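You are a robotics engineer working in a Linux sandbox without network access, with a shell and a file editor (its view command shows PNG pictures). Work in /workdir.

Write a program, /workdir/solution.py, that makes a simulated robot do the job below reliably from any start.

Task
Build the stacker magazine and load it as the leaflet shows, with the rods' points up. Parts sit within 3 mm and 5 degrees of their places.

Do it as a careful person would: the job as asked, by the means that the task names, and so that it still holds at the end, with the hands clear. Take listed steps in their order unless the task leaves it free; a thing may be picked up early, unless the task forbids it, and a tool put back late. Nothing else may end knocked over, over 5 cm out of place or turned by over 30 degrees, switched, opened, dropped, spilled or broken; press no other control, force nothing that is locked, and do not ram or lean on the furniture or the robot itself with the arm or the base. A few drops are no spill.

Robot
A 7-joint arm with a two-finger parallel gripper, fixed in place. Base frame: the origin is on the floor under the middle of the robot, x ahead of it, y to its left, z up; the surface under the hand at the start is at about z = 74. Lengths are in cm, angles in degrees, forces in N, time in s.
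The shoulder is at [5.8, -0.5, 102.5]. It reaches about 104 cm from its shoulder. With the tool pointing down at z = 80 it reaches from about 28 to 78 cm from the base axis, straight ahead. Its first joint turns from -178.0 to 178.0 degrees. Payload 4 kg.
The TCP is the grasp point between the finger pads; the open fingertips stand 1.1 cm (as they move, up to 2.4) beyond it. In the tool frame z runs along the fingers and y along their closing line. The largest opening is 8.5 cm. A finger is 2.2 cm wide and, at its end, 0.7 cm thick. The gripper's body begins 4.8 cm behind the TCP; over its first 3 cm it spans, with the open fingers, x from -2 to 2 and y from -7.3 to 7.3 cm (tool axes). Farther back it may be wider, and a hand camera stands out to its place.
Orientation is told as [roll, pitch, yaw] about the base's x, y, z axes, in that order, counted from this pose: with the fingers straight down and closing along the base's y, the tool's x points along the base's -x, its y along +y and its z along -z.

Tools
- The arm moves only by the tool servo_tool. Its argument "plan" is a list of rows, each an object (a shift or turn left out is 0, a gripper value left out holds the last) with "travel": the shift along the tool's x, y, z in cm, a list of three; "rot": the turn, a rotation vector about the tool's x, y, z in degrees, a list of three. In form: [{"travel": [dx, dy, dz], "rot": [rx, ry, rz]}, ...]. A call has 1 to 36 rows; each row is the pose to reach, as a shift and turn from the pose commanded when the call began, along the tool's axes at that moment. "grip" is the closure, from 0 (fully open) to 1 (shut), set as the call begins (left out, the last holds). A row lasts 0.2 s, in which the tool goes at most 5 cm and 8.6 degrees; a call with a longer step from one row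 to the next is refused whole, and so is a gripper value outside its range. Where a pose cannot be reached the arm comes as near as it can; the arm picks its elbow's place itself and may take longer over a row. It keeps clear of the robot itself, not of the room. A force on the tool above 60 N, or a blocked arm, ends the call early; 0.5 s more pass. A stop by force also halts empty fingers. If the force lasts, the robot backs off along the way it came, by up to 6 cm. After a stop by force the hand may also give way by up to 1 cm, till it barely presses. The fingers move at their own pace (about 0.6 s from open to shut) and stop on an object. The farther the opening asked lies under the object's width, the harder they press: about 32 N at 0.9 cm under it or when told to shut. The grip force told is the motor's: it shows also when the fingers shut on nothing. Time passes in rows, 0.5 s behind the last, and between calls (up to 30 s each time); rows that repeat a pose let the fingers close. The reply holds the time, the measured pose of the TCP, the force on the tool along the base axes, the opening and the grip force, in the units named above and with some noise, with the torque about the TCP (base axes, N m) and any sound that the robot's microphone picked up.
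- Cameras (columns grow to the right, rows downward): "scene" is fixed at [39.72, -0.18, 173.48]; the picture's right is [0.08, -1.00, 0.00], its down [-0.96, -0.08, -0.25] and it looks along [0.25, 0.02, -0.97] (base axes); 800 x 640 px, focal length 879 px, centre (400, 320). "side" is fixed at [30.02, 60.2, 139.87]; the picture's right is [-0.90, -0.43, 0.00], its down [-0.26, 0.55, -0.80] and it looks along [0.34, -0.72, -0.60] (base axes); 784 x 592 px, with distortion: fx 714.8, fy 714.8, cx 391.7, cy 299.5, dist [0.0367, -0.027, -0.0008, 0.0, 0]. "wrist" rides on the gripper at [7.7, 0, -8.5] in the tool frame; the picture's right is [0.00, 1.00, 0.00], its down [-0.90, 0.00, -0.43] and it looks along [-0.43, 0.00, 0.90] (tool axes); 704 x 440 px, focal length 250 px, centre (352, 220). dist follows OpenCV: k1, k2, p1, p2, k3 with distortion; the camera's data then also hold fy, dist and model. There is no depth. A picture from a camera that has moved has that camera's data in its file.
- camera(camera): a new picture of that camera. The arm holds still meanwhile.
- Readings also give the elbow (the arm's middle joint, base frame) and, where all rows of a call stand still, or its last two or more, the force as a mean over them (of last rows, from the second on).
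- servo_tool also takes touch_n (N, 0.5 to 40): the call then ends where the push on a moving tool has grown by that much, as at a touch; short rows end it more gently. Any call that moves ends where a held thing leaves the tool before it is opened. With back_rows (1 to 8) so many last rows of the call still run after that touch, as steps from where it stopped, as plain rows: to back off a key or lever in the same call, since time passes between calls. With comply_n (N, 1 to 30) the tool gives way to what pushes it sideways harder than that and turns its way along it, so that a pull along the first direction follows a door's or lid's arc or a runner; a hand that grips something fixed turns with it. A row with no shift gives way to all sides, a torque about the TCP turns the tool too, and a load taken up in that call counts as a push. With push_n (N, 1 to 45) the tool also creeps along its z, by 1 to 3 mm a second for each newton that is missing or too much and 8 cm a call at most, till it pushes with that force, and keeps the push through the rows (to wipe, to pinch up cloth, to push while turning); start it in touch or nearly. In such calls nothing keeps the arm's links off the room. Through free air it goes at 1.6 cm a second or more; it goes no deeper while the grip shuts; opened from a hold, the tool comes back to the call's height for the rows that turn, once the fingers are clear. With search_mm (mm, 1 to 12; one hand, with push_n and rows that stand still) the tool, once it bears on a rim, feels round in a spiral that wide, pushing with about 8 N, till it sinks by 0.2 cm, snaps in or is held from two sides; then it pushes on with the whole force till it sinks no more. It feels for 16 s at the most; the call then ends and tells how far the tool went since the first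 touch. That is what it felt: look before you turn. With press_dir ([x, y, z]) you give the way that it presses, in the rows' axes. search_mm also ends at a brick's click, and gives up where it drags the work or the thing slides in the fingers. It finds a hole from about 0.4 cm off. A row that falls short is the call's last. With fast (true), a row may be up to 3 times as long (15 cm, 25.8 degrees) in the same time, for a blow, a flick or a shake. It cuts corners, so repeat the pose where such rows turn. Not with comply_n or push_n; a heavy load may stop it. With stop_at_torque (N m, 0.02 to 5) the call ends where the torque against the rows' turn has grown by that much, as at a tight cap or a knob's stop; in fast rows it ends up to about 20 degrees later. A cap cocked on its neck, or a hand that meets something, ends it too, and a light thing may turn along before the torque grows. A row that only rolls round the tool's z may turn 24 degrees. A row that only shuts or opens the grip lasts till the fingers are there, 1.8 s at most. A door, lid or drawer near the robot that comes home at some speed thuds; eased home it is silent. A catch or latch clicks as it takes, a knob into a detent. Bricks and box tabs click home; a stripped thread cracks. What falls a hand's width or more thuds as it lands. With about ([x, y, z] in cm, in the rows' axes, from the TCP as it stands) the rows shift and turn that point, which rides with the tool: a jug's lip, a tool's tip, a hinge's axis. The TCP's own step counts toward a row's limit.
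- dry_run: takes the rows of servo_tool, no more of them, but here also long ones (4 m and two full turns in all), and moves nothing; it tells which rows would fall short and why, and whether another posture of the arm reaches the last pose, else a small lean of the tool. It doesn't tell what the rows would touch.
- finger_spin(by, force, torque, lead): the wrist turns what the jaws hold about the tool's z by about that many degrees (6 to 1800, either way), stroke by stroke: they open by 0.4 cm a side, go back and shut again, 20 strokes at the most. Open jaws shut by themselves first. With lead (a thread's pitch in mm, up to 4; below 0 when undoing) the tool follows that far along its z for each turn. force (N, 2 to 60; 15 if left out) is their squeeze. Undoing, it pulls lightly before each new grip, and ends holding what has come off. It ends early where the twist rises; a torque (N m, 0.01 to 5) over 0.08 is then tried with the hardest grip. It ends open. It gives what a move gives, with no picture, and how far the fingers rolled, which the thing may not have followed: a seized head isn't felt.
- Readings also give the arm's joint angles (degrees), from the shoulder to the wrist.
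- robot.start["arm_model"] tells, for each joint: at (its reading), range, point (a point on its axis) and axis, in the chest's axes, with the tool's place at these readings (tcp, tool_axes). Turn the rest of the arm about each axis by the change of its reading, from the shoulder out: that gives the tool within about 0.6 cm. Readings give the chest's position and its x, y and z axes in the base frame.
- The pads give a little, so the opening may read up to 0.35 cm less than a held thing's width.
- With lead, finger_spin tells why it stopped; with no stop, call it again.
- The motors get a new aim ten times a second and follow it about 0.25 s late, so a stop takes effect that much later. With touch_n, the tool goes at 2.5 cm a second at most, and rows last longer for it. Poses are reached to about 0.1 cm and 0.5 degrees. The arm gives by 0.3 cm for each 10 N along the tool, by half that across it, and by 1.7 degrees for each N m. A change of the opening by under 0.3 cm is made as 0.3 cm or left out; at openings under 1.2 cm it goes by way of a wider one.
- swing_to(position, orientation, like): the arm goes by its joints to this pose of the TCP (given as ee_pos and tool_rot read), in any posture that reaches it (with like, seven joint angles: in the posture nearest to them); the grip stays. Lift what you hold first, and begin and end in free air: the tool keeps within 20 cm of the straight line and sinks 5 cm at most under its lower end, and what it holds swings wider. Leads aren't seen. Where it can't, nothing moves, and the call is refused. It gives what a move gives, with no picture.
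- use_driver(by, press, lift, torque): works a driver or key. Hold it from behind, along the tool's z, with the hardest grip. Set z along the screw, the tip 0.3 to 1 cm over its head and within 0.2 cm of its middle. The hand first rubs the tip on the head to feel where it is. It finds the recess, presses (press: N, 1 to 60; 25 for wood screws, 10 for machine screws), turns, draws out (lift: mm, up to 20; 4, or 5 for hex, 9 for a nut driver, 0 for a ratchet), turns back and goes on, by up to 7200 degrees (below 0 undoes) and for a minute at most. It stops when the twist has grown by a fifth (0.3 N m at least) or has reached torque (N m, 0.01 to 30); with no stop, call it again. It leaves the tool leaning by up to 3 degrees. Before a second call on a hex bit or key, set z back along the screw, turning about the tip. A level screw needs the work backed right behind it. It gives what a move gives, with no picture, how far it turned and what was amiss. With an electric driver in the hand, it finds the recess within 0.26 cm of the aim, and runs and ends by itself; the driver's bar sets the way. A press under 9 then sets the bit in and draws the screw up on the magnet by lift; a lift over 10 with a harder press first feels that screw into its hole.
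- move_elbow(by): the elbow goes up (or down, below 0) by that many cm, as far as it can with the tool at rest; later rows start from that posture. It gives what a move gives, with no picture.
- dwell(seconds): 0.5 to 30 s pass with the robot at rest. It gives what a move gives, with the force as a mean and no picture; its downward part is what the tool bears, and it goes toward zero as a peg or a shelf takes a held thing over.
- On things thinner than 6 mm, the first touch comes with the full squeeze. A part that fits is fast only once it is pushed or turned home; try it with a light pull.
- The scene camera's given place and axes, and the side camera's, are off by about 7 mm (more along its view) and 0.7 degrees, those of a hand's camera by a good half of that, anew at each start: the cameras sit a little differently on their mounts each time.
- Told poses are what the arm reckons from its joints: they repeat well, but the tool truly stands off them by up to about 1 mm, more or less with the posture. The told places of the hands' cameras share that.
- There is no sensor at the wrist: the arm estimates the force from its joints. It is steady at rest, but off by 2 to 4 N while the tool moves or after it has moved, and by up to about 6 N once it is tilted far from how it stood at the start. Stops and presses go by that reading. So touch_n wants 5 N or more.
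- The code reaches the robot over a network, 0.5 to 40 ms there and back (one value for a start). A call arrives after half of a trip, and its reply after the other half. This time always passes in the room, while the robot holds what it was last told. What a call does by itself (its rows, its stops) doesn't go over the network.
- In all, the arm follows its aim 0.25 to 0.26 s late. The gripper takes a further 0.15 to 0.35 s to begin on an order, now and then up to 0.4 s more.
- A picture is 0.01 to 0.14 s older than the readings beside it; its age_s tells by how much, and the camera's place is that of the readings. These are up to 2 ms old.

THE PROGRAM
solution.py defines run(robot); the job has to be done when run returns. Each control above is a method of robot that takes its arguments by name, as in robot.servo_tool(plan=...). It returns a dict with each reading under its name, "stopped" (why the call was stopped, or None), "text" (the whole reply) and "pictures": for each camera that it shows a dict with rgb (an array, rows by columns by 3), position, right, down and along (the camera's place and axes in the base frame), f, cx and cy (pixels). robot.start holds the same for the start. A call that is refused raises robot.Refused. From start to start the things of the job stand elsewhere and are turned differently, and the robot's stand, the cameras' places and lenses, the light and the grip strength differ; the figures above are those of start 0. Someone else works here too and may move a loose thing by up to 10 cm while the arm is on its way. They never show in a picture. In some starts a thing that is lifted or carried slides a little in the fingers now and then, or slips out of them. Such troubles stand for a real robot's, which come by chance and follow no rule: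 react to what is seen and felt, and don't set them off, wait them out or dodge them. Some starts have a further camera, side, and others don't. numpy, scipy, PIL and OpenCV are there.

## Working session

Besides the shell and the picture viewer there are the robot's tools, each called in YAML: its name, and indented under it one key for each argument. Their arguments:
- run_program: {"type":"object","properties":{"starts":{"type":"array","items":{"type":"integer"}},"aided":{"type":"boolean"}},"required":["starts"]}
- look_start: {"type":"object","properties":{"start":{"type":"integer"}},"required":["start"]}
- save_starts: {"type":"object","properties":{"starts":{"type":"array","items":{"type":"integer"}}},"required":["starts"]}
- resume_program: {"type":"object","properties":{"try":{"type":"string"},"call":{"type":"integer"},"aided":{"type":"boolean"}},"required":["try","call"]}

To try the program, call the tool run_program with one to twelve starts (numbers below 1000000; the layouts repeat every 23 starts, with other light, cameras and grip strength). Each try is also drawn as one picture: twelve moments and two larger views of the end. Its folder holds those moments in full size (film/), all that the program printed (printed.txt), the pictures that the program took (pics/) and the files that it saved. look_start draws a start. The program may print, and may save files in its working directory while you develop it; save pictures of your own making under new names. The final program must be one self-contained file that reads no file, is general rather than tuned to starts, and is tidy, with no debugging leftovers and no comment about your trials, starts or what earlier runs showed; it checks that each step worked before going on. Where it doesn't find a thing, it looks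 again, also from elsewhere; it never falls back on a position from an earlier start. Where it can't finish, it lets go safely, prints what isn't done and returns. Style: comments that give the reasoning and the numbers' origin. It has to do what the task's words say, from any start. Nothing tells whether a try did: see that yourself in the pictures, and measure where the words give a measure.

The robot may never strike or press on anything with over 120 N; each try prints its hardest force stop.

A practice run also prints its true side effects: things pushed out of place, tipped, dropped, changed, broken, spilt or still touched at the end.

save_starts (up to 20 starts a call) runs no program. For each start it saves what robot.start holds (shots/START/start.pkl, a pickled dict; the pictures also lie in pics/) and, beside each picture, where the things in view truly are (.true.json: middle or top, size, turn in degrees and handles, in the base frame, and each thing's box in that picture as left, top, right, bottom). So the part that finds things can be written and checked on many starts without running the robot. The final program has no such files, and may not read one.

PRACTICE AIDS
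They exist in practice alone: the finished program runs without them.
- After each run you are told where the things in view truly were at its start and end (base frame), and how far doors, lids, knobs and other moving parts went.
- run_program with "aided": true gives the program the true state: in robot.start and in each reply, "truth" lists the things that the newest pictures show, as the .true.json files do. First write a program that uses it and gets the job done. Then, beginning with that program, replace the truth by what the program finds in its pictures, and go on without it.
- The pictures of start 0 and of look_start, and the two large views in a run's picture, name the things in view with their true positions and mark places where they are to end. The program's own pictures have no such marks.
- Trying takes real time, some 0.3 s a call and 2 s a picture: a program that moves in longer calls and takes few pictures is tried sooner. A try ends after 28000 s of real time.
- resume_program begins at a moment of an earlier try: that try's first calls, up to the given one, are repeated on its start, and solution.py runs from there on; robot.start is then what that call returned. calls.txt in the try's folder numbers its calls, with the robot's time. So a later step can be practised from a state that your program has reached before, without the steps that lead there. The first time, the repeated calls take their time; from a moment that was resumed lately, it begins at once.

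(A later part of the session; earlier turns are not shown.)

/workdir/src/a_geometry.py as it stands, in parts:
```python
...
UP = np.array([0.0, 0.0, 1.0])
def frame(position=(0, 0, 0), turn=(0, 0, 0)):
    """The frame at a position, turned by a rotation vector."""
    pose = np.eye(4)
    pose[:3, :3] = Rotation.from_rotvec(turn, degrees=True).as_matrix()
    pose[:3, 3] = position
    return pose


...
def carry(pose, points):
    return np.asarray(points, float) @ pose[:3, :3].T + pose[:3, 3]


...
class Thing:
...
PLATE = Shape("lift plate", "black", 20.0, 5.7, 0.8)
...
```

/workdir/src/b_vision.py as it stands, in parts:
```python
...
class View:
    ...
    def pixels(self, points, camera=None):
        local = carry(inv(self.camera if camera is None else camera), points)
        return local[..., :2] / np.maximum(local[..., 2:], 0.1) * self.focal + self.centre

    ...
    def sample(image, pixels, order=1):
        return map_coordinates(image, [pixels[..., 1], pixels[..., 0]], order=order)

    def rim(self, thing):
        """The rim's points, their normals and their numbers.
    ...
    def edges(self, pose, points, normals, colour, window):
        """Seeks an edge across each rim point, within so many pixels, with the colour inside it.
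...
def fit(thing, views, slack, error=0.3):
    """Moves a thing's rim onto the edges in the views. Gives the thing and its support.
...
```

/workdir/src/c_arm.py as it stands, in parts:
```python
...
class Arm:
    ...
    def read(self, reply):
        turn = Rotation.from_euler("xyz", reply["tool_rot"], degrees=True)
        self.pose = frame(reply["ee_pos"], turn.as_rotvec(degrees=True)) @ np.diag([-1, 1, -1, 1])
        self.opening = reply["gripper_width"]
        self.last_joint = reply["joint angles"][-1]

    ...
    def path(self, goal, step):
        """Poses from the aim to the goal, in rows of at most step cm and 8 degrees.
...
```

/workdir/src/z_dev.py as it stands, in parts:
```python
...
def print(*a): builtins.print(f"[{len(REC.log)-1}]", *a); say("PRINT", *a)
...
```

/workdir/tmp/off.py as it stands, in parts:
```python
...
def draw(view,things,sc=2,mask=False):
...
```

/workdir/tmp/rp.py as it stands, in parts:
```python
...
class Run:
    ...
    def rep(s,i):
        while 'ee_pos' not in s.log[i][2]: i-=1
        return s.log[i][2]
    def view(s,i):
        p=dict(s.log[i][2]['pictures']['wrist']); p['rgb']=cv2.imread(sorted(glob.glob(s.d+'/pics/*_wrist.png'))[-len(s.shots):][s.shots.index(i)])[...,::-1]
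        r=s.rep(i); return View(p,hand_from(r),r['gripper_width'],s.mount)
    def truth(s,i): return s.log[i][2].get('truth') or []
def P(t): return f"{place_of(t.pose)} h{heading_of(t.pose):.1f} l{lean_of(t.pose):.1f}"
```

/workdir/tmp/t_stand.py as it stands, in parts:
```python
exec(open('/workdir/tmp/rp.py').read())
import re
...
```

```bash
cd /workdir && cat src/f_job.py
```

```text
# --------------------------------------------------------------------------------------------
# The job
# --------------------------------------------------------------------------------------------

# Three ways to see the whole table in four pictures from 35 cm: the hand's x, first y and heading.
SURVEYS = ((58, -30, -90), (55, -36, 90), (48, -22, -90))
# Views of the base from all sides tell the camera's mount from the base's place:
# shift from the base's middle, heading and pitch.
CALIBRATION = (((-1, 3), -90, 0), ((-11, 3), -90, 0), ((1, 0), 0, 20), ((-10, 0), 0, -15), ((-2, -3), 90, 0))
# A hole's chamfer takes a rod from 1 mm off, so these shifts cover 3 mm all round.
PROBES = [(0, 0)] + [(radius * np.cos(angle), radius * np.sin(angle)) for radius, places in ((0.14, 6), (0.28, 12))
                     for angle in np.linspace(0, 2 * np.pi, places, endpoint=False)]
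ATTEMPTS = 10


def steps():
    """The leaflet's steps: each part with its place in the base's frame."""
    for x, y in sorted(BASE_HOLES, key=lambda hole: -hole[1]):
        yield Thing(ROD, frame((x, y, ROD.height - BASE_HOLE_DEPTH)))
    top = PLATE.height
    yield Thing(PLATE, frame((0, 0, top)))
    for shape in (SLUG, DISC, SLUG):
        top += shape.height
        for x in POCKETS:
            yield Thing(shape, frame((x, 0, top)))


class Job:
    def __init__(self, robot):
        self.arm = Arm(robot)
        self.bench = Bench()
        self.surveys = cycle(SURVEYS)
        self.taken_at = None        # the hand's pose at the last grip

    # ---- looking round

    def look_round(self):
        """Four views of the table, each time from another side."""
        x, first, heading = next(self.surveys)
        views = []
        for y in sorted(first + 22 * np.arange(4), reverse=bool(self.arm.pose[1, 3] > 3)):
            self.arm.travel(hand_at((x, y, 100), heading))
            views.append(self.arm.look())
        return views

    def get_bearings(self):
        """Finds the base, calibrates the camera on it, and then finds the rest."""
        arm, bench = self.arm, self.bench
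        for _ in SURVEYS:
            views = self.look_round()
            for guess in spot(BASE, views, TABLE_Z + BASE.height, TABLE_MIDDLE, TABLE_HALF):
                _, base, support = calibrate(arm.mount, guess, views)
                if support > 0.75:      # the leaflet's grey panels reach 0.6
                    close = []
                    for shift, heading, pitch in CALIBRATION:
                        arm.travel(within_reach(hand_at(place_of(base.pose) + (*shift, 11), heading, pitch)))
                        close.append(arm.look())
                    # The pictures alone leave the height open by 2 mm.
                    felt = self.feel_height(place_of(base.pose))
                    if abs(felt - base.pose[2, 3]) < 0.6:
                        base.pose = at_height(base.pose, felt)
                    arm.mount, bench.base, _ = calibrate(arm.mount, base, views + close, z_slack=0.0)
                    bench.z = bench.base.pose[2, 3] - BASE.height
                    bench.take_stock(views)
                    return
        raise Unfinished("the base was not found")

    def feel_height(self, point):
        """Touches a top at about this point with the shut fingers, and tells how high it is."""
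        arm = self.arm
        hand = hand_over(point) @ frame((0.6, 0, -fingertip(0.0)))      # a pitched hand touches with this corner
        arm.travel(raised(hand, 3.0))
        arm.open_to(0.0)
        if arm.lower(raised(hand, 0.7)) < 0.3:
            arm.lower(raised(hand, -0.8), step=0.15, touch=7.0)
        felt = carry(arm.pose, corners(hand_blocks(0.0)))[:, 2].min() + 0.07      # the tips give by that much
        arm.move(raised(hand, 3.0))
        return felt

    # ---- choosing poses

    def best_seat(self, held, place, obstacles):
        """The cost and the hand's pose that put a held thing into a place."""
        hands = [seat @ inv(held.pose) for seat in seats(held.shape, place)]
        # It does no harm if the hand is stopped 3 mm short.
        costs = [awkwardness(raised(hand, 0.3), held, HANDLING[held.shape].leave, obstacles, self.bench.z)
                 for hand in hands]
        return min(costs), hands[np.argmin(costs)]

    def best_grip(self, thing, place=None):
        """The hand's pose in the thing's frame. If no grip allows to put it in its place, any that lifts it."""
        obstacles = self.bench.obstacles(but=thing)
        options = grip_options(thing, obstacles, self.bench.z)
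        for cost, grip in options[:40] if place is not None else []:
            if cost < options[0][0] + 1.5 and self.best_seat(Thing(thing.shape, inv(grip)), place, obstacles)[0] < np.inf:
                return grip
        return options[0][1] if options else None

    # ---- taking

    def choose(self, shape):
        """The part to take next, if possible one that the fingers get round.

        What was dropped comes first, since it may be in the way. Then the nearest, so that the
        way to the farther ones gets clear.
        """
        bench = self.bench
        things = [thing for thing in bench.loose if thing.shape in looks(shape)]
        if shape is ROD:
            things += sorted(map(bench.rod_in, bench.slots), key=lambda rod: norm(place_of(rod.pose) - SHOULDER))
        else:
            things.sort(key=lambda thing: (thing.pose[2, 3] < max(bench.levels(shape)) + 0.5,
                                           norm(place_of(thing.pose) - SHOULDER)))
        if not things:
            raise Mishap(f"no {shape.name} is in sight")
        return next((thing for thing in things if thing.shape in looks(ROD) or self.best_grip(thing) is not None),
                    things[0])

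    def sight(self, thing, views):
        """Updates the pose of the thing that is to be taken, and tells by how far that changed it."""
        bench, before = self.bench, thing.pose
        if thing.shape is ROD:
            slot = inv(bench.rack.pose) @ thing.pose
            seen = bench.refresh(bench.rack, views)
            thing.pose = bench.rack.pose @ slot
        else:
            seen = bench.refresh(thing, views)
        if not seen:
            bench.ghosts.append(before)
            raise Mishap(f"the {thing.shape.name} is not where it was")
        hull = thing.shape.hull()
        return norm(carry(thing.pose, hull) - carry(before, hull), axis=1).max()

    def reach_for(self, thing, place):
        """Brings the open fingers round a part, looking at it again on the way."""
        arm, shape = self.arm, thing.shape
        for _ in range(4):
            grip = self.best_grip(thing, place)
            arm.travel(hand_over(place_of(thing.pose)) if grip is None else thing.pose @ grip)
            views = [arm.look()]
            if self.sight(thing, views) > 0.8:
                continue
            if grip is None:
                if shape is not ROD and self.best_grip(thing) is None:
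                    self.nudge(thing)
                continue
            if shape is ROD:        # the hand is only just above its point already
                break
            if arm.lower(raised(thing.pose @ grip, HANDLING[shape].depths[0] + 1.8)) > 0.5:
                raise Mishap("something is in the hand's way")
            views.append(arm.look())
            if self.sight(thing, views[1:]) < 0.8 and self.sight(thing, views) < 0.8:
                break
        else:
            raise Mishap(f"the {shape.name} is not seen well or can't be reached")
        hand = thing.pose @ grip
        arm.move(at_height(hand, arm.aim[2, 3]))
        if arm.lower(hand) > 0.3:
            raise Mishap(f"the fingers don't get round the {shape.name}")

    def nudge(self, thing):
        """Drags a part with the fingertips, just as far as there is room to grip it."""
        arm, bench = self.arm, self.bench
        obstacles = bench.obstacles(but=thing)
        for shifts in drags(thing.shape):
            stages = [Thing(thing.shape, thing.pose @ shift) for shift in shifts]
            overlaps = [overlap(stage, obstacles) for stage in stages]
            if (overlaps[-1] or max(overlaps) > 1.5 * overlaps[0]
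                    or not bench.over_table(stages[-1]).all()
                    or not grip_options(stages[-1], obstacles, bench.z)):
                continue
            for press in presses(thing.shape):
                if all(awkwardness(stage.pose @ press, None, 0.0, obstacles, bench.z) < np.inf for stage in stages):
                    arm.travel(thing.pose @ press)
                    arm.open_to(0.0)
                    arm.lower(raised(thing.pose @ press, 1.0))
                    arm.lower(raised(thing.pose @ press, -0.5), step=0.15, touch=6.0)
                    # The pads grip far better than the table: 6 N are enough for the heaviest part.
                    arm.follow(at_height(stages[-1].pose @ press, arm.aim[2, 3]), 0.4, push_n=6.0)
                    arm.aim, thing.pose = arm.pose, stages[-1].pose
                    arm.rise()
                    arm.open_to(HANDLING[thing.shape].take)
                    return

    def examine(self, rod):
        """Finds a dropped rod from both its sides, and where a lying one's point is from straight above."""
        arm, bench = self.arm, self.bench
        obstacles = bench.obstacles(but=rod)
        for _ in range(3):
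            before, views = rod.pose, []
            for aside in (-6, 6, 0):
                eye = carry(before, (0, aside, 0))
                lookout = lifted(hand_over(carry(frame(eye, outwards(eye) * UP), (-arm.mount[0, 3], 0, 3.6))))
                if clearance(lookout, arm.opening, obstacles) > 0.5:
                    arm.travel(lookout)
                    views.append(arm.look())
            if views and rod.shape is STANDING_ROD:
                # So near, its point mirrors the hand and is dull. But its edge shows, on half its rim or more.
                point, support = fit(rod, views, (1, 1, 0.1, 0, 0, 0))
                if support < 0.45:
                    break
                rod.shape, rod.pose = ROD, point.pose
                return
            found = bench.search(rod.shape, views, place_of(before), 10, dropped=True) if views else []
            if not found:
                break
            nearest = min(found, key=lambda new: apart(new.pose, before))
            rod.pose = recognise([settled(nearest, obstacles, bench.z), nearest], views)[0].pose
            if apart(rod.pose, before) < 2.5:
                blunt = bluntness(rod, views[-1])
                rod.pose = rod.pose @ frame(turn=180 * UP * (blunt < 0))
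                if abs(blunt) > 0.08 and bench.lies_free(rod) and self.can_stand_up(rod.pose, obstacles):
                    rod.shape = LAID_OUT_ROD
                return
        bench.ghosts.append(rod.pose)
        raise Mishap("the dropped rod is not seen well")

    def can_stand_up(self, pose, obstacles):
        return bool(grip_options(Thing(LAID_OUT_ROD, pose), obstacles, self.bench.z))

    def reach_for_dropped(self, rod):
        """Brings the open fingers round a dropped rod; if it lies anyhow, down to what it lies on."""
        arm = self.arm
        self.examine(rod)
        if rod.shape is FALLEN_ROD and (self.best_grip(rod) is None or overlap(rod, self.bench.obstacles(but=rod))):
            self.nudge(rod)
            self.examine(rod)
        grip = self.best_grip(rod)
        if grip is None:
            raise Mishap("there is no room for the fingers round the dropped rod")
        hand = rod.pose @ grip
        arm.travel(raised(hand, HANDLING[rod.shape].depths[0] + 1.3))
        arm.lower(raised(hand, 1.5))
        if rod.shape is not FALLEN_ROD:
            arm.lower(hand, step=0.25)
        elif arm.lower(raised(hand, -0.6), step=0.15, touch=6.0) > 0.05:
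            arm.move(raised(arm.aim, 0.15))
        rod.pose = arm.aim @ inv(grip)

    def take(self, part):
        arm, bench = self.arm, self.bench
        thing = self.choose(part.shape)
        arm.rise()
        arm.open_to(HANDLING[thing.shape].take)
        if thing.shape in looks(ROD):
            self.reach_for_dropped(thing)
        else:
            self.reach_for(thing, bench.in_place(part).pose)
        self.taken_at = arm.aim
        arm.open_to(0.0)
        bench.slots = [slot for slot in bench.slots if not np.allclose(bench.rod_in(slot).pose, thing.pose)]
        bench.loose = [other for other in bench.loose if other is not thing]
        if abs(arm.opening - thing.shape.width) > 0.4:      # the pads give by up to 0.35 cm
            bench.ghosts.append(thing.pose)
            raise Mishap(f"the fingers did not shut on the {thing.shape.name}")
        arm.held = Thing(thing.shape, inv(arm.pose) @ thing.pose)
        if thing.shape is LAID_OUT_ROD:
            arm.held = Thing(ROD, inv(arm.aim) @ thing.pose @ ROD_IN_BAR)
        arm.held.pose[1, 3] = 0     # the pads have centred it
        arm.move(raised(arm.aim, 3.0), step=1.0)

    # ---- putting

    def check_hold(self, view):
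        """Updates a flat part's pose in the hand, in case that it has slid. A rod is left to the touch."""
        held = self.arm.held
        if held.shape is not ROD:
            found, support = recognise([Thing(held.shape, view.hand @ held.pose)], [view])
            if support > SEEN:
                held.pose = inv(view.hand) @ found.pose

    def line_up(self, hand):
        """Looks at the held thing and at the base, from above the seat or as near as both show."""
        arm, bench = self.arm, self.bench
        # A slug or a disc hides the base's one end, so the other has to be in the picture.
        # The plate hides all that is under it.
        middle = place_of(bench.base.pose) + 3 * hand[:3, 0]
        shifts = [(-11, 0, 0), (-6, 0, 22), (-14, 8, 22)]
        lookouts = [within_reach(lifted(placed(hand, middle + shift), arm.held)) for shift in shifts]
        if arm.held.shape is not PLATE:
            lookouts.insert(0, hand if arm.held.shape is ROD else placed(hand, middle))
        for lookout in lookouts:
            arm.travel(lookout)
            view = arm.look()
            self.check_hold(view)
            view.hide(carry(view.hand @ arm.held.pose, arm.held.shape.hull()))
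            bench.hide_fitted(view, bench.base.pose[2, 3])
            if bench.refresh(bench.base, [view]):
                return
        raise Mishap("the base is not where it was")

    def put(self, part):
        """Puts the held thing into its place. Tells False if it had to be set aside instead."""
        arm, bench = self.arm, self.bench

        def seat():
            return self.best_seat(arm.held, bench.base.pose @ part.pose, bench.obstacles())

        for _ in range(3):
            cost, hand = (np.inf, None) if arm.held.shape is FALLEN_ROD else seat()
            if cost < np.inf:
                self.line_up(hand)
                cost, hand = seat()
            if cost == np.inf:
                self.set_aside()
                return False
            arm.travel(hand)
            if self.insert(hand):
                arm.open_to(HANDLING[part.shape].leave)
                arm.rise()
                return True
        raise Mishap(f"the {part.shape.name} does not go in")

    def sink(self, hand):
        """Lowers the held thing until it bears on something, and tells by how much the hand is short of a pose."""
        goal = raised(hand, -0.2)
        # A touch on a chamfer or on a rod's point passes; so go on as long as the thing sinks.
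        before, gap = np.inf, self.arm.lower(goal, step=0.25)
        while 0.55 < gap < before - 0.15:
            before, gap = gap, self.arm.lower(goal, step=0.2)
        return gap - 0.2

    def insert(self, hand, depth=BASE_HOLE_DEPTH):
        """Lowers the held thing to its seat, and tells whether it got there."""
        arm = self.arm
        gap = self.sink(hand)
        if arm.held.shape is not ROD:
            return gap < 0.35
        # A rod that misses its hole stops short by the hole's depth. If it stops elsewhere, it is
        # in, and has slid down in the fingers by that much.
        if not -0.7 < gap - depth < 0.4:
            return gap < HANDLING[ROD].depths[0]

        def probe(shift, start):
            goal = frame((*shift, 0)) @ hand
            arm.move(at_height(arm.aim, hand[2, 3] + start))
            arm.move(raised(goal, start))
            return self.sink(goal)

        # It may still be either. So its foot feels for the top beside the hole, and then for the
        # place where it sinks in from there.
        top = probe((0.7, 0), gap + depth + 0.4)
        return any(probe(shift, top + 0.4) < top - 1.1 for shift in PROBES)

    def set_aside(self):
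        """Puts the held thing down where it is easy to take: a rod in its block, the rest on the table.

        If there is no such place, it goes back to where it was taken.
        """
        arm, bench, held = self.arm, self.bench, self.arm.held
        obstacles = bench.obstacles()
        if held.shape is ROD:
            places = [bench.rod_in(slot).pose for slot in RACK_HOLES if slot not in bench.slots]
        else:
            places = sorted(bench.free_places(held.shape), key=lambda place: apart(place, arm.aim))
        for place in places:
            cost, hand = self.best_seat(held, place, obstacles)
            if cost < np.inf and (held.shape is not FALLEN_ROD or self.can_stand_up(hand @ held.pose, obstacles)):
                break
        else:
            hand = self.taken_at
        arm.travel(hand)
        if held.shape is ROD:
            in_block = inv(bench.rack.pose) @ hand
            bench.refresh(bench.rack, [arm.look()])
            hand = bench.rack.pose @ in_block
            arm.travel(hand)
            self.insert(hand, RACK_HOLE_DEPTH)
            bench.slots += [slot for slot in RACK_HOLES if apart(bench.rod_in(slot).pose, hand @ held.pose) < 1]
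        else:
            arm.lower(raised(hand, 1.0))
            arm.lower(raised(hand, -0.5), step=0.2, touch=6.0)
            bench.loose.append(Thing(held.shape, hand @ held.pose))
        arm.open_to(HANDLING[held.shape].leave)
        arm.rise()

    def is_seated(self, part):
        """Feels for a rod's point, which mirrors too much to be seen for sure; looks for the other parts."""
        arm, bench = self.arm, self.bench
        place = bench.in_place(part).pose
        if part.shape is ROD:
            return abs(self.feel_height(place_of(place)) - place[2, 3]) < 0.5
        for lookout in (arm.aim, *(hand_over(place_of(place) + 9 * UP, heading) for heading in (-90, 90))):
            arm.travel(lookout)
            view = arm.look()
            bench.hide_fitted(view, place[2, 3])
            found, support = fit(Thing(part.shape, place), [view], (0.3, 0.3, 0.5, 0, 0, 0), 0.25)
            if support > 0.45 and norm(place_of(found.pose) - place_of(place)) < 0.5:
                return True
        return False

    # ---- the steps

    def add(self, part):
        """Fetches a part and fits it; after a mishap it looks round and tries again."""
        arm, bench = self.arm, self.bench
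        for _ in range(ATTEMPTS):
            try:
                self.take(part)
                if not self.put(part):
                    continue
                if self.is_seated(part):
                    return
                raise Mishap(f"the {part.shape.name} is not found in its place")
            except Mishap as mishap:
                print(f"{mishap}; looking again")
            self.let_go()
            bench.take_stock(self.look_round())
            if self.is_seated(part):        # it may have fallen into its place
                return
            for _ in SURVEYS[1:]:           # else it has to be found, as it may be in the way
                if bench.missing(part.shape) > 0:
                    bench.take_stock(self.look_round())
        raise Unfinished(f"a {part.shape.name} could not be fitted")

    def let_go(self):
        arm = self.arm
        if arm.held:
            with suppress(Mishap):      # it may slip out on the way
                self.set_aside()
        if arm.is_shut:
            arm.open_to(min(arm.opening + 1.5, FULL_OPENING))

    def withdraw(self):
        self.let_go()
        self.arm.rise()
        self.arm.travel(within_reach(at_height(self.arm.aim, 100)))


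def run(robot):
    job = Job(robot)
    to_do = list(steps())
    try:
        job.get_bearings()
        while to_do:
            job.add(to_do[0])
            job.bench.note_fitted(to_do.pop(0))
        print("The magazine is built and loaded.")
    except (Unfinished, Mishap, robot.Refused) as why:
        print(f"Stopped: {why}. Not fitted: {', '.join(part.shape.name for part in to_do)}.")
    job.withdraw()
```

```bash
cd /workdir && cat src/z_dev.py tmp/rp.py tmp/off.py tmp/sub.py tmp/mkexp.sh build.sh tmp/exp_flat.py; ls runs/021_start17 | head; ls runs/021_start17/pics | head -30
```

```text
# ---- development wrapper
import pickle, time, traceback
np.set_printoptions(suppress=True, precision=2, linewidth=170)
class Rec:
    def __init__(s, robot):
        s.r = robot; s.start = robot.start; s.Refused = robot.Refused; s.t = 0; s.truth = []
        s.log = [("start", {}, s.strip(robot.start))]
    def strip(s, rep):
        d = {k: v for k, v in rep.items() if k != "pictures"}
        d["pictures"] = {c: {k: v for k, v in p.items() if k != "rgb"} for c, p in (rep.get("pictures") or {}).items()}
        return d
    def __getattr__(s, n):
        def f(**kw):
            rep = getattr(s.r, n)(**kw); s.log.append((n, kw, s.strip(rep))); s.t = rep.get("t", s.t)
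            if rep.get("truth") is not None and n == "camera": s.truth = rep["truth"]
            if rep.get("stopped") and "as much as was asked" not in rep["stopped"]: say("STOP", rep["stopped"][:170])
            return rep
        return f
REC = None
import builtins
OUT = open("log.txt", "w")
def say(*a): builtins.print(f"[{len(REC.log)-1:3d} {REC.t:4.0f}]" if REC else "", *a, file=OUT, flush=True)
def print(*a): builtins.print(f"[{len(REC.log)-1}]", *a); say("PRINT", *a)
def show(x):
    if isinstance(x, Thing): return f"{x.shape.name}@{show(x.pose)}"
    if isinstance(x, np.ndarray) and x.shape == (4, 4): return f"{place_of(x)}h{heading_of(x):.0f}l{lean_of(x):.1f}"
    if isinstance(x, (tuple, list)): return "(" + ", ".join(map(show, x)) + ")"
    if isinstance(x, (float, np.floating)): return f"{x:.2f}"
    if isinstance(x, (View, Job, Arm, Bench)): return "."
    if isinstance(x, Shape): return x.name
    if isinstance(x, np.ndarray) and x.size > 9: return "."
    return str(x)
def trace(owner, name, post=None, args=True):
    old = getattr(owner, name, None) if owner else globals().get(name)
    if old is None: return
    def new(*a, **k):
        r = old(*a, **k)
        say(name, " ".join(s for s in map(show, a) if s.strip("(., )")) if args else "", "->", show(r), post(*a) if post else "")
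        return r
    setattr(owner, name, new) if owner else globals().__setitem__(name, new)
_rec = recognise
def recognise(g, v, *a):
    r = _rec(g, v, *a); global LAST; LAST = r[1]; return r
def true_near(name, p):
    c = [t for t in REC.truth if t["name"].endswith(name.split()[-1])]
    if not c: return ""
    t = min(c, key=lambda t: norm(np.array(t["centre"]) - p))
    return f"TRUE {t['centre']} y{t['yaw']} t{t['tilt']}"
def held_truth(job, *a):
    h = job.arm.held; p = job.arm.pose @ h.pose @ frame((0, 0, -h.shape.height / 2))
    return f"held {show(h.pose)} mid {place_of(p)} " + true_near(h.shape.name, place_of(p))
DROPS = {}; LAST_STEP = 99
_servo = Arm.servo
def servo(arm, poses, **o):
    """Practice only: lets a carried part go, to rehearse the recovery."""
    h = arm.held
    if h and not o and DROPS.get(h.shape.name) and len(poses) > 3:
        todo = DROPS[h.shape.name]
        is_lift = apart(poses[-1], arm.aim) < 1 and poses[-1][2, 3] > arm.aim[2, 3] + 3.5
        is_carry = apart(poses[-1], arm.aim) > 5 and len(poses) > 4
        if (is_lift if todo[0] == 2 else is_carry) and todo.pop(0):
            n = int(RNG.uniform(0.2, 1.0) * (len(poses) - 2))
            if n: _servo(arm, poses[:n])
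            say("INJ", h.shape.name, place_of(arm.aim))
            arm.held = None; _servo(arm, poses[n:], grip=1 - (h.shape.width + 1) / 8.5); arm.held = h
            return _servo(arm, poses[-1:], grip=1)
    return _servo(arm, poses, **o)
Arm.servo = servo
_steps = steps
def steps(): return list(_steps())[:LAST_STEP]
def plan_drops(rng): return {}
trace(None, "calibrate", args=False)
trace(Job, "feel_height")
trace(Job, "get_bearings", lambda j: np.save("mount.npy", j.arm.mount))
trace(Bench, "take_stock", lambda b, v: str(len(b.slots)) + " slots " + str([b.missing(s) for s in STOCK]) + show([t for t in b.loose if t.shape is FALLEN_ROD or t.pose[2, 3] > 76.3]), args=False)
trace(Bench, "refresh", lambda b, t, v: f"sup {LAST:.2f} " + true_near(t.shape.name, place_of(t.pose)))
trace(Job, "choose", args=False)
trace(None, "bluntness", args=False)
trace(Job, "examine", lambda j, r: true_near("rod", place_of(r.pose)))
trace(Job, "take", lambda j, p: f"w{j.arm.opening}", args=False)
trace(Job, "check_hold", held_truth)
trace(Job, "is_seated")
trace(Job, "set_aside"); trace(Job, "nudge")
trace(Job, "insert", lambda j, h: show(j.arm.pose))
_run = run
def run(robot):
    global REC, RNG, DROPS
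    RNG = np.random.default_rng(int(np.asarray(robot.start["pictures"]["wrist"]["rgb"], int).sum())); DROPS = plan_drops(RNG)
    REC = Rec(robot); t0 = time.process_time()
    try: _run(REC)
    except Exception: print(traceback.format_exc())
    finally:
        pickle.dump(REC.log, open("calls.pkl", "wb")); say("cpu", time.process_time() - t0)
exec(open('/workdir/tmp/off.py').read())
import os
class Run:
    def __init__(s,name,cal=True):
        s.d='/workdir/runs/'+name; s.log=pickle.load(open(s.d+'/calls.pkl','rb')); s.shots=[i for i,l in enumerate(s.log) if l[0]=='camera']
        st=s.log[0][2]; s.mount=told_mount({'pictures':st['pictures'],'rep':st})
        if os.path.exists(s.d+'/mount.npy'): s.mount=np.load(s.d+'/mount.npy')
        elif cal:
            V=[s.view(i) for i in s.shots[:9]]; g=spot(BASE,V[:4],76.6,TABLE_MIDDLE,TABLE_HALF)[0]; s.mount,s.base,r=calibrate(s.mount,g,V); np.save(s.d+'/mount.npy',s.mount)
    def rep(s,i):
        while 'ee_pos' not in s.log[i][2]: i-=1
        return s.log[i][2]
    def view(s,i):
        p=dict(s.log[i][2]['pictures']['wrist']); p['rgb']=cv2.imread(sorted(glob.glob(s.d+'/pics/*_wrist.png'))[-len(s.shots):][s.shots.index(i)])[...,::-1]
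        r=s.rep(i); return View(p,hand_from(r),r['gripper_width'],s.mount)
    def truth(s,i): return s.log[i][2].get('truth') or []
def P(t): return f"{place_of(t.pose)} h{heading_of(t.pose):.1f} l{lean_of(t.pose):.1f}"
import sys,pickle,glob,json,time,numpy as np,cv2
np.set_printoptions(suppress=True,precision=2,linewidth=170)
src=''.join(open(f).read() for f in sorted(glob.glob('/workdir/src/[a-f]_*.py')))
import types
S=types.ModuleType('S'); sys.modules['S']=S; exec(compile(src,'S','exec'),S.__dict__)
globals().update({k:v for k,v in S.__dict__.items() if not k.startswith('__')})
def hand_from(rep):
    p=frame(rep['ee_pos']); p[:3,:3]=Rotation.from_euler('xyz',rep['tool_rot'],degrees=True).as_matrix()@np.diag([-1,1,-1]); return p
def told_mount(l):
    p=l['pictures']['wrist']; c=frame(p['position']); c[:3,:3]=np.transpose([p[a] for a in('right','down','along')]); return inv(hand_from(l['rep']))@c
def views_of(log,mount=None):
    log=[l for l in log if 'wrist' in l['pictures']]
    if mount is None: mount=told_mount(log[0])
    return [View(l['pictures']['wrist'],hand_from(l['rep']),l['rep']['gripper_width'],mount) for l in log]
def draw(view,things,sc=2,mask=False):
    im=view.rgb[...,::-1].copy()
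    if mask: im[...,2]+=60*(1-view.clear)
    im=cv2.resize(np.clip(im,0,255).astype('u1'),None,fx=sc,fy=sc,interpolation=cv2.INTER_CUBIC)
    for t in things:
        for u in view.pixels(carry(t.pose,view.rim(t)[0])):
            if abs(u).max()<2000: cv2.circle(im,tuple(np.round((u+.5)*sc-.5).astype(int)),1,(255,0,255),-1)
    return im
def sub(p,a,b):
    p='/workdir/src/'+p if '/' not in p else p
    s=open(p).read(); assert s.count(a)==1,(p,a,s.count(a)); open(p,'w').write(s.replace(a,b))
#!/bin/sh
cd /workdir; ./build.sh dev; cat $1 >> solution.py; python -m py_compile solution.py
#!/bin/sh
cd /workdir; cat src/[a-f]_*.py > solution.py; [ "$1" = dev ] && cat src/z_dev.py >> solution.py; python -m py_compile solution.py && wc -l solution.py

def plan_drops(rng):
    d = {"lift plate": [int(rng.choice([0, 1, 1, 2]))], "slug": [0] * 6, "spacer disc": [0] * 3}
    for k in rng.choice(6, 2, replace=False): d["slug"][k] = int(rng.choice([1, 1, 2]))
    d["spacer disc"][rng.integers(3)] = int(rng.choice([1, 1, 2]))
    return d
ATTEMPTS = 5
calls.pkl
calls.txt
film
film.png
log.txt
mount.npy
pics
printed.txt
solution.py
000_scene.json
000_scene.png
000_side.json
000_side.png
000_wrist.json
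000_wrist.png
004_wrist.json
004_wrist.png
006_wrist.json
006_wrist.png
008_wrist.json
008_wrist.png
011_wrist.json
011_wrist.png
013_wrist.json
013_wrist.png
016_wrist.json
016_wrist.png
018_wrist.json
018_wrist.png
021_wrist.json
021_wrist.png
023_wrist.json
023_wrist.png
035_wrist.json
035_wrist.png
044_wrist.json
044_wrist.png
072_wrist.json
072_wrist.png
```

```bash
cd /workdir && sed -n '/^\[1[5-9][0-9]/p' runs/021_start17/log.txt | tail -25; cat > tmp/t17.py <<'E'
exec(open('/workdir/tmp/rp.py').read())
R=Run('021_start17')
i=181
v=R.view(i)
t=Thing(PLATE,frame((40.36,-4.24,74.76),-95*UP))
print([ (x['name'],x['centre'],x['yaw']) for x in R.truth(i)])
cv2.imwrite('/workdir/tmp/o.png',np.vstack([draw(v,[t],2,True), cv2.resize((v.colours['black']*255).astype('u1')[...,None].repeat(3,2),None,fx=2,fy=2)]))
E
python tmp/t17.py
```

```text
[156  291] feel_height [57.66  5.08 83.36] -> 83.37 
[156  291] is_seated rod@[ 0.  -1.8  6.8]h0l0.0 -> True 
[156  291] choose  -> rod@[54.91 32.17 83.16]h-89l0.0 
[159  295] refresh rod block@[52.57 27.51 76.96]h-89l0.0 -> True sup 1.00 TRUE [52.6, 27.5, 75.5] y-89.0 t0
[163  302] take  -> None w1.19
[166  307] check_hold  -> None held [-0.02  0.   -1.29]h120l0.1 mid [57.75 -0.15 91.43] TRUE [57.8, -0.2, 91.5] y-120.0 t0
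[166  307] refresh base@[59.47  5.08 76.56]h-90l0.0 -> True sup 1.00 TRUE [59.5, 5.0, 75.3] y-90.0 t0
[169  320] insert [57.69 -0.12 82.07]h-0l0.1 -> True [57.68 -0.16 82.02]h0l0.2
[176  330] feel_height [57.67 -0.12 83.36] -> 83.36 
[176  330] is_seated rod@[ 5.2 -1.8  6.8]h0l0.0 -> True 
[176  330] choose  -> lift plate@[40.4  -4.23 74.76]h-95l0.0 
[179  335] refresh lift plate@[40.36 -4.24 74.76]h-95l0.0 -> True sup 0.88 TRUE [40.4, -4.3, 74.4] y-95.0 t0
[181  339] refresh lift plate@[40.36 -4.24 74.76]h-95l0.0 -> False sup 0.19 TRUE [40.4, -4.3, 74.4] y-95.0 t0
[181  339] PRINT the lift plate is not where it was; looking again
[190  350] take_stock  -> None 0 slots [0, 0, 0, 0]()
[197  365] is_seated lift plate@[0.  0.  0.8]h0l0.0 -> False 
[197  365] choose  -> lift plate@[40.4  -4.34 74.61]h-95l4.1 
[('guide rod', [57.7, 10.2, 79.1], -105.0), ('guide rod', [61.3, 5.0, 79.1], -90.0), ('guide rod', [61.3, 10.2, 79.1], -130.0), ('guide rod', [57.7, -0.2, 79.1], -120.0), ('guide rod', [57.7, 5.0, 79.1], -146.0), ('guide rod', [61.3, -0.2, 79.1], 165.0), ('lift plate', [40.4, -4.3, 74.4], -95.0), ('sawn slug', [59.3, -32.9, 75.0], 106.0), ('sawn slug', [71.8, -16.1, 75.0], 176.0), ('spacer disc', [61.2, -11.5, 75.6], -91.0), ('sawn slug', [53.8, -14.8, 75.0], 89.0), ('sawn slug', [78.4, -26.6, 75.0], 39.0), ('spacer disc', [61.1, -19.9, 75.6], -91.0), ('plate rest', [47.5, 5.0, 74.6], -90.0), ('magazine base', [59.5, 5.0, 75.3], -90.0), ('pad rest', [61.2, -15.7, 74.6], -91.0)]
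```

View /workdir/tmp/o.png

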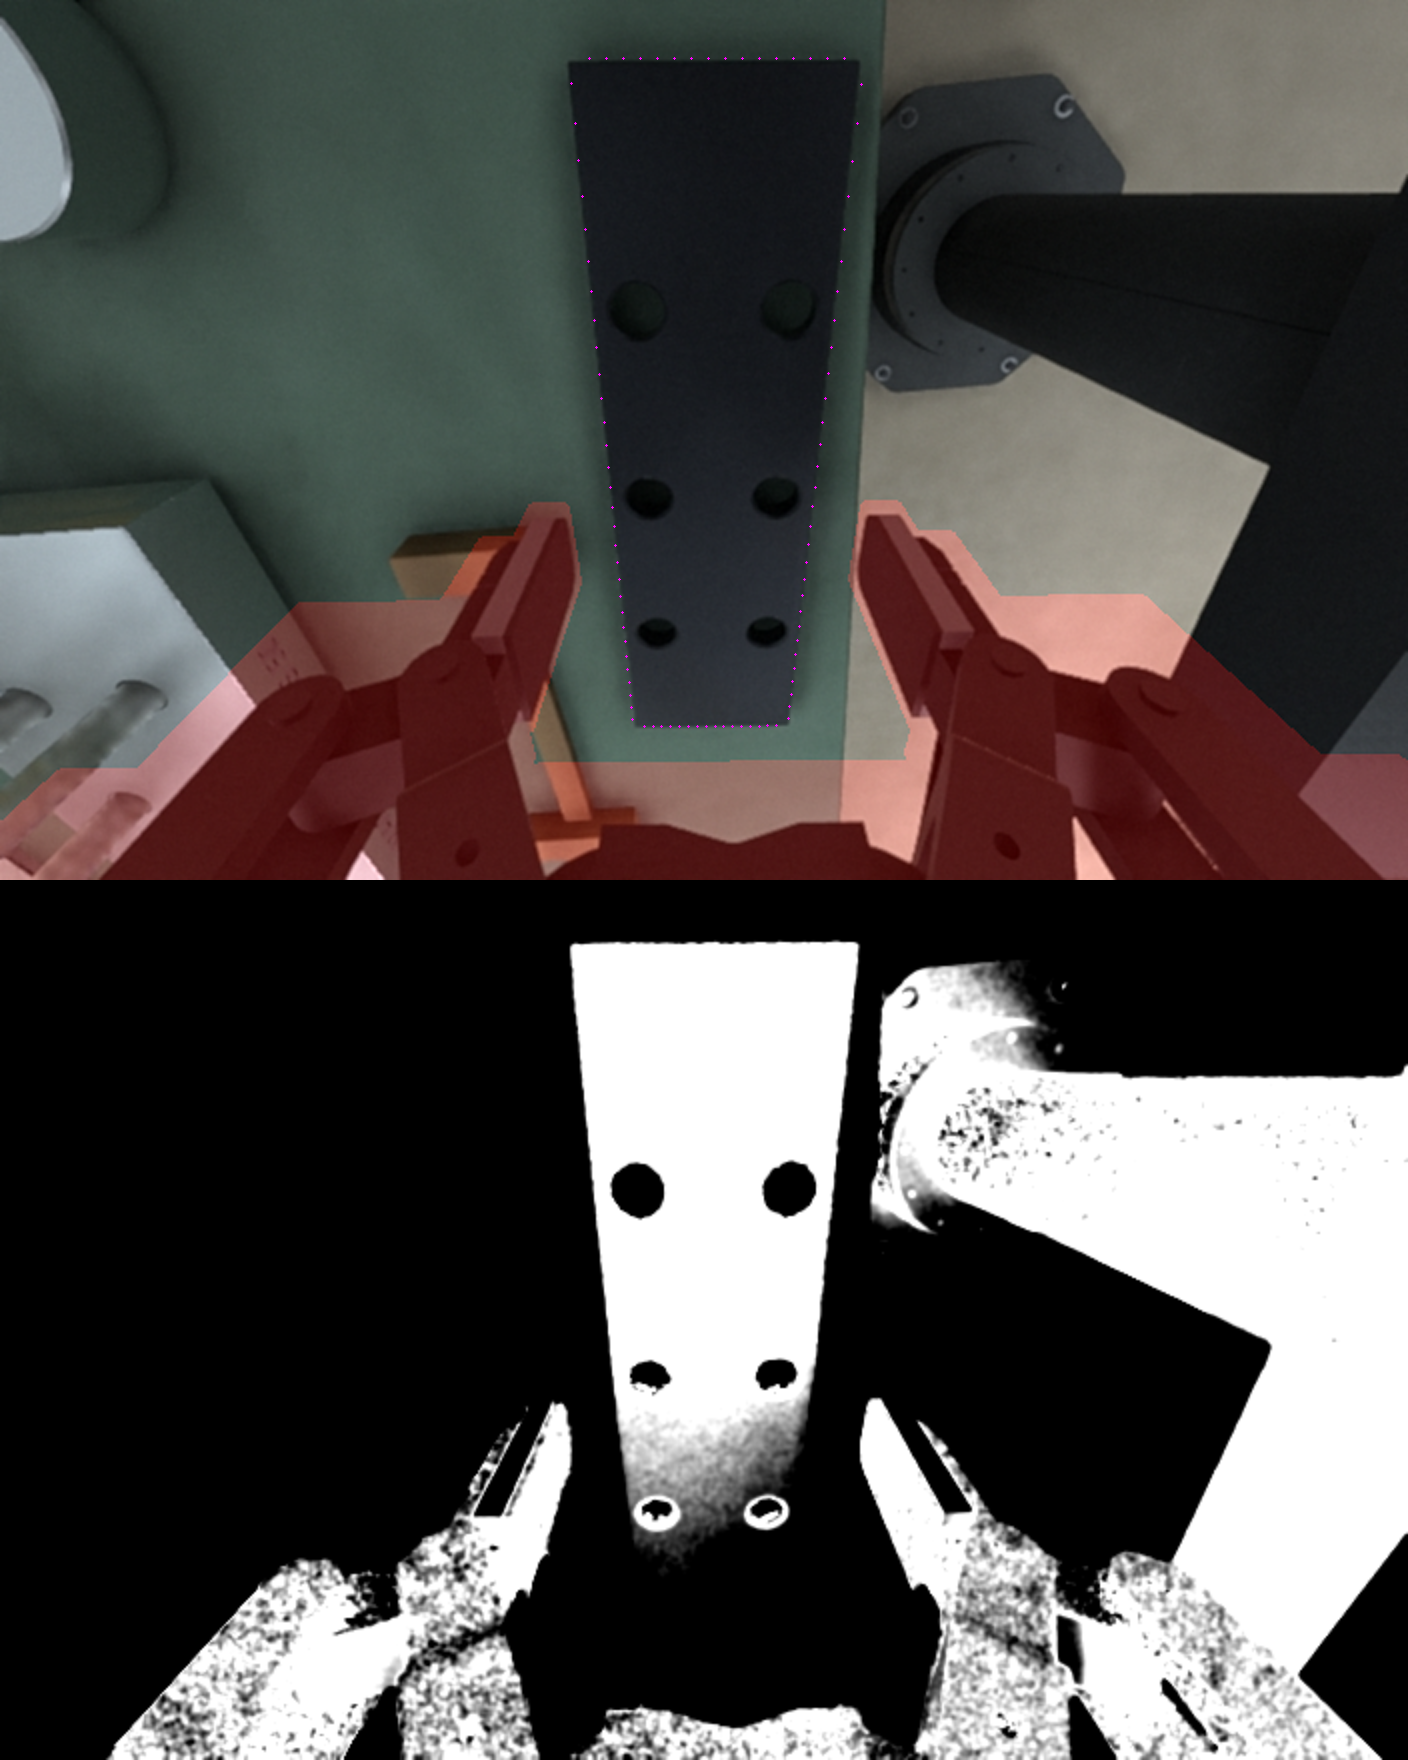

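```bash
cd /workdir && cat > tmp/t17.py <<'E'
exec(open('/workdir/tmp/rp.py').read())
R=Run('021_start17')
for i in (179,181):
    v=R.view(i)
    t=Thing(PLATE,frame((40.36,-4.24,74.76),-95*UP))
    for sl in ((1,1,0,0,0,3),(1,1,.7,8,8,3)):
        f,s=fit(t,[v],sl,0.5); print(i,P(f),s)
        pts,nor,num=v.rim(f)
        found,ac,vis,good=v.edges(f.pose,pts,nor,'black',2)
        m=((v.pixels(carry(f.pose,pts))-found)*ac).sum(1)
        for name,sel in (('+x',nor[:,0]>.5),('-x',nor[:,0]<-.5),('+y',nor[:,1]>.5),('-y',nor[:,1]<-.5)):
            print('  ',name,sel.sum(),vis[sel].sum(),good[sel].sum(),np.round(m[sel][::4],1))
    red, green, blue = np.log(cv2.GaussianBlur(v.rgb, (0, 0), 0.9) + 4).transpose(2, 0, 1)
    tb=v.colours['table']>.9
    for x in np.linspace(-9.7,9.7,9):
        u=v.pixels(carry(t.pose,[(x,0,0)]))
        print(x,[round(float(v.sample(a-np.median(a[tb]),u)[0]),2) for a in (green,(red+blue)/2-green,red-blue)])
E
python tmp/t17.py
```

```text
179 [40.36 -4.24 74.76] h-94.7 l0.0 0.84375
   +x 16 16 16 [ 0.3  0.2  0.1 -0.1]
   -x 16 16 11 [0.2 0.3 0.2 0.3]
   +y 30 30 30 [-0.   0.1  0.3  0.  -0.1 -0.   0.2  0.4]
   -y 30 30 27 [ 0.4 -0.1  0.4 -0.   0.1  0.2  0.5  0.5]
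179 [40.35 -4.26 74.67] h-94.7 l0.5 0.875
   +x 16 16 16 [ 0.2  0.1  0.  -0.1]
   -x 16 16 12 [-0.   0.1 -0.   0.1]
   +y 30 30 30 [-0.1  0.   0.2 -0.  -0.3 -0.3 -0.1  0.1]
   -y 30 30 27 [ 0.4 -0.2  0.4 -0.1 -0.   0.1  0.1  0.2]
-9.7 [-0.52, 0.15, -0.06]
-7.2749999999999995 [-0.62, 0.18, -0.07]
-4.85 [-0.74, 0.19, -0.09]
-2.425 [-0.81, 0.19, -0.1]
0.0 [-0.89, 0.19, -0.09]
2.4250000000000007 [-0.94, 0.17, -0.1]
4.85 [-1.05, 0.16, -0.13]
7.274999999999999 [-1.14, 0.17, -0.13]
9.7 [-1.26, 0.17, -0.11]
181 [40.36 -4.21 74.76] h-94.7 l0.0 0.5
   +x 16 16 16 [-0.1  0.1  0.1 -0.1]
   -x 16 16 0 [0.2 0.3 0.2 0. ]
   +y 30 30 22 [ 0.   0.4  0.1 -0.1 -0.1  0.   0.4  0.6]
   -y 30 30 16 [ 0.3  0.  -0.3 -0.4 -0.6  0.   0.1  0.5]
181 [40.36 -4.22 74.75] h-94.6 l0.5 0.5
   +x 16 16 16 [-0.1  0.1  0.1 -0. ]
   -x 16 16 0 [0.5 0.6 0.5 0.5]
   +y 30 30 22 [ 0.   0.4  0.1 -0.2 -0.2 -0.2  0.2  0.2]
   -y 30 30 16 [ 0.5  0.2 -0.2 -0.4 -0.7 -0.2 -0.2  0. ]
-9.7 [-0.35, 0.15, -0.02]
-7.2749999999999995 [-0.42, 0.18, -0.05]
-4.85 [-0.51, 0.17, -0.08]
-2.425 [-0.61, 0.19, -0.09]
0.0 [-0.74, 0.18, -0.09]
2.4250000000000007 [-0.9, 0.18, -0.09]
4.85 [-1.08, 0.21, -0.11]
7.274999999999999 [-1.14, 0.19, -0.11]
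9.7 [-1.25, 0.18, -0.12]
```

```bash
cd /workdir && ls runs | tr '\n' ' ' && cat > tmp/t_black.py <<'E'
exec(open('/workdir/tmp/rp.py').read())
res=[]
for name in sorted(os.listdir('runs')):
    if not os.path.exists(f'runs/{name}/mount.npy') or not os.path.exists(f'runs/{name}/calls.pkl') or int(name[:3])<12: continue
    R=Run(name); worst=(-9,0); wd=(9,0); ww=[]
    for i in R.shots:
        tr=[t for t in R.truth(i) if t['name']=='lift plate']
        if not tr or tr[0]['tilt']%180>3 and tr[0]['tilt']<177: continue
        t=tr[0]
        if abs(t['centre'][2]-77)<.3 or t['centre'][2]>78: continue
        r=R.rep(i)
        if norm(np.array(r['ee_pos'][:2])-t['centre'][:2])>12: continue
        v=R.view(i)
        pose=frame(np.array(t['centre'])+.4*UP,t['yaw']*UP)
        red, green, blue = np.log(cv2.GaussianBlur(v.rgb, (0, 0), 0.9) + 4).transpose(2, 0, 1)
        tb=v.colours['table']>.9
        if tb.sum()<100: print('no table',name,i); continue
        L=green-np.median(green[tb])
        u=v.pixels(carry(pose,[(x,0,0) for x in (-9.3,-7,0,7,9.3)]))
        ok=v.sample(v.clear,u)>.99
        if ok.any():
            l=v.sample(L,u)[ok]
            worst=max(worst,(round(float(l.max()),2),i))
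    print(name,worst,flush=True)
E
timeout 560 python tmp/t_black.py
```

```text
003_start21 004_start1 005_start1 006_start1 007_start1 008_start115 008_start116 008_start117 008_start118 008_start119 008_start120 008_start121 008_start122 008_start123 008_start124 008_start125 008_start126 009_start0 009_start1 009_start2 010_start1 010_start10 010_start11 010_start15 010_start21 010_start3 011_start13 011_start2 011_start5 012_start210 012_start214 012_start217 012_start222 012_start223 012_start228 013_start10 013_start15 013_start210 013_start213 013_start215 013_start227 014_start2 014_start5 015_start13 015_start15 015_start16 015_start2 015_start20 015_start9 016_start0 017_start15 017_start2 017_start20 017_start9 018_start10 018_start3 019_start18 019_start3 020_start14 020_start15 020_start18 020_start8 021_start12 021_start14 021_start17 021_start4 021_start6 021_start7 012_start210 (-0.41, 177)
012_start214 (-9, 0)
012_start217 (-0.74, 17)
012_start222 (-0.75, 15)
012_start223 (-0.88, 8)
012_start228 (-9, 0)
013_start10 (-0.65, 16)
013_start15 (-0.72, 150)
013_start210 (-0.38, 114)
013_start213 (-0.42, 114)
013_start215 (-0.65, 151)
013_start227 (-9, 0)
014_start2 (-0.7, 339)
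014_start5 (-0.16, 165)
015_start13 (-0.75, 17)
015_start15 (-0.82, 15)
015_start16 (-0.83, 8)
015_start2 (-0.53, 214)
015_start20 (-9, 0)
015_start9 (-0.65, 119)
017_start15 (-0.84, 15)
017_start2 (-0.75, 13)
017_start20 (-9, 0)
017_start9 (-0.65, 144)
018_start10 (-0.64, 16)
018_start3 (-0.69, 18)
019_start18 (-0.65, 13)
019_start3 (-0.27, 211)
020_start14 (-0.67, 10)
020_start15 (-0.74, 150)
020_start18 (-0.67, 13)
020_start8 (-0.5, 17)
021_start12 (-0.62, 16)
021_start14 (-0.17, 114)
021_start17 (-0.36, 181)
021_start4 (-9, 0)
021_start6 (-0.54, 12)
021_start7 (-9, 0)
```

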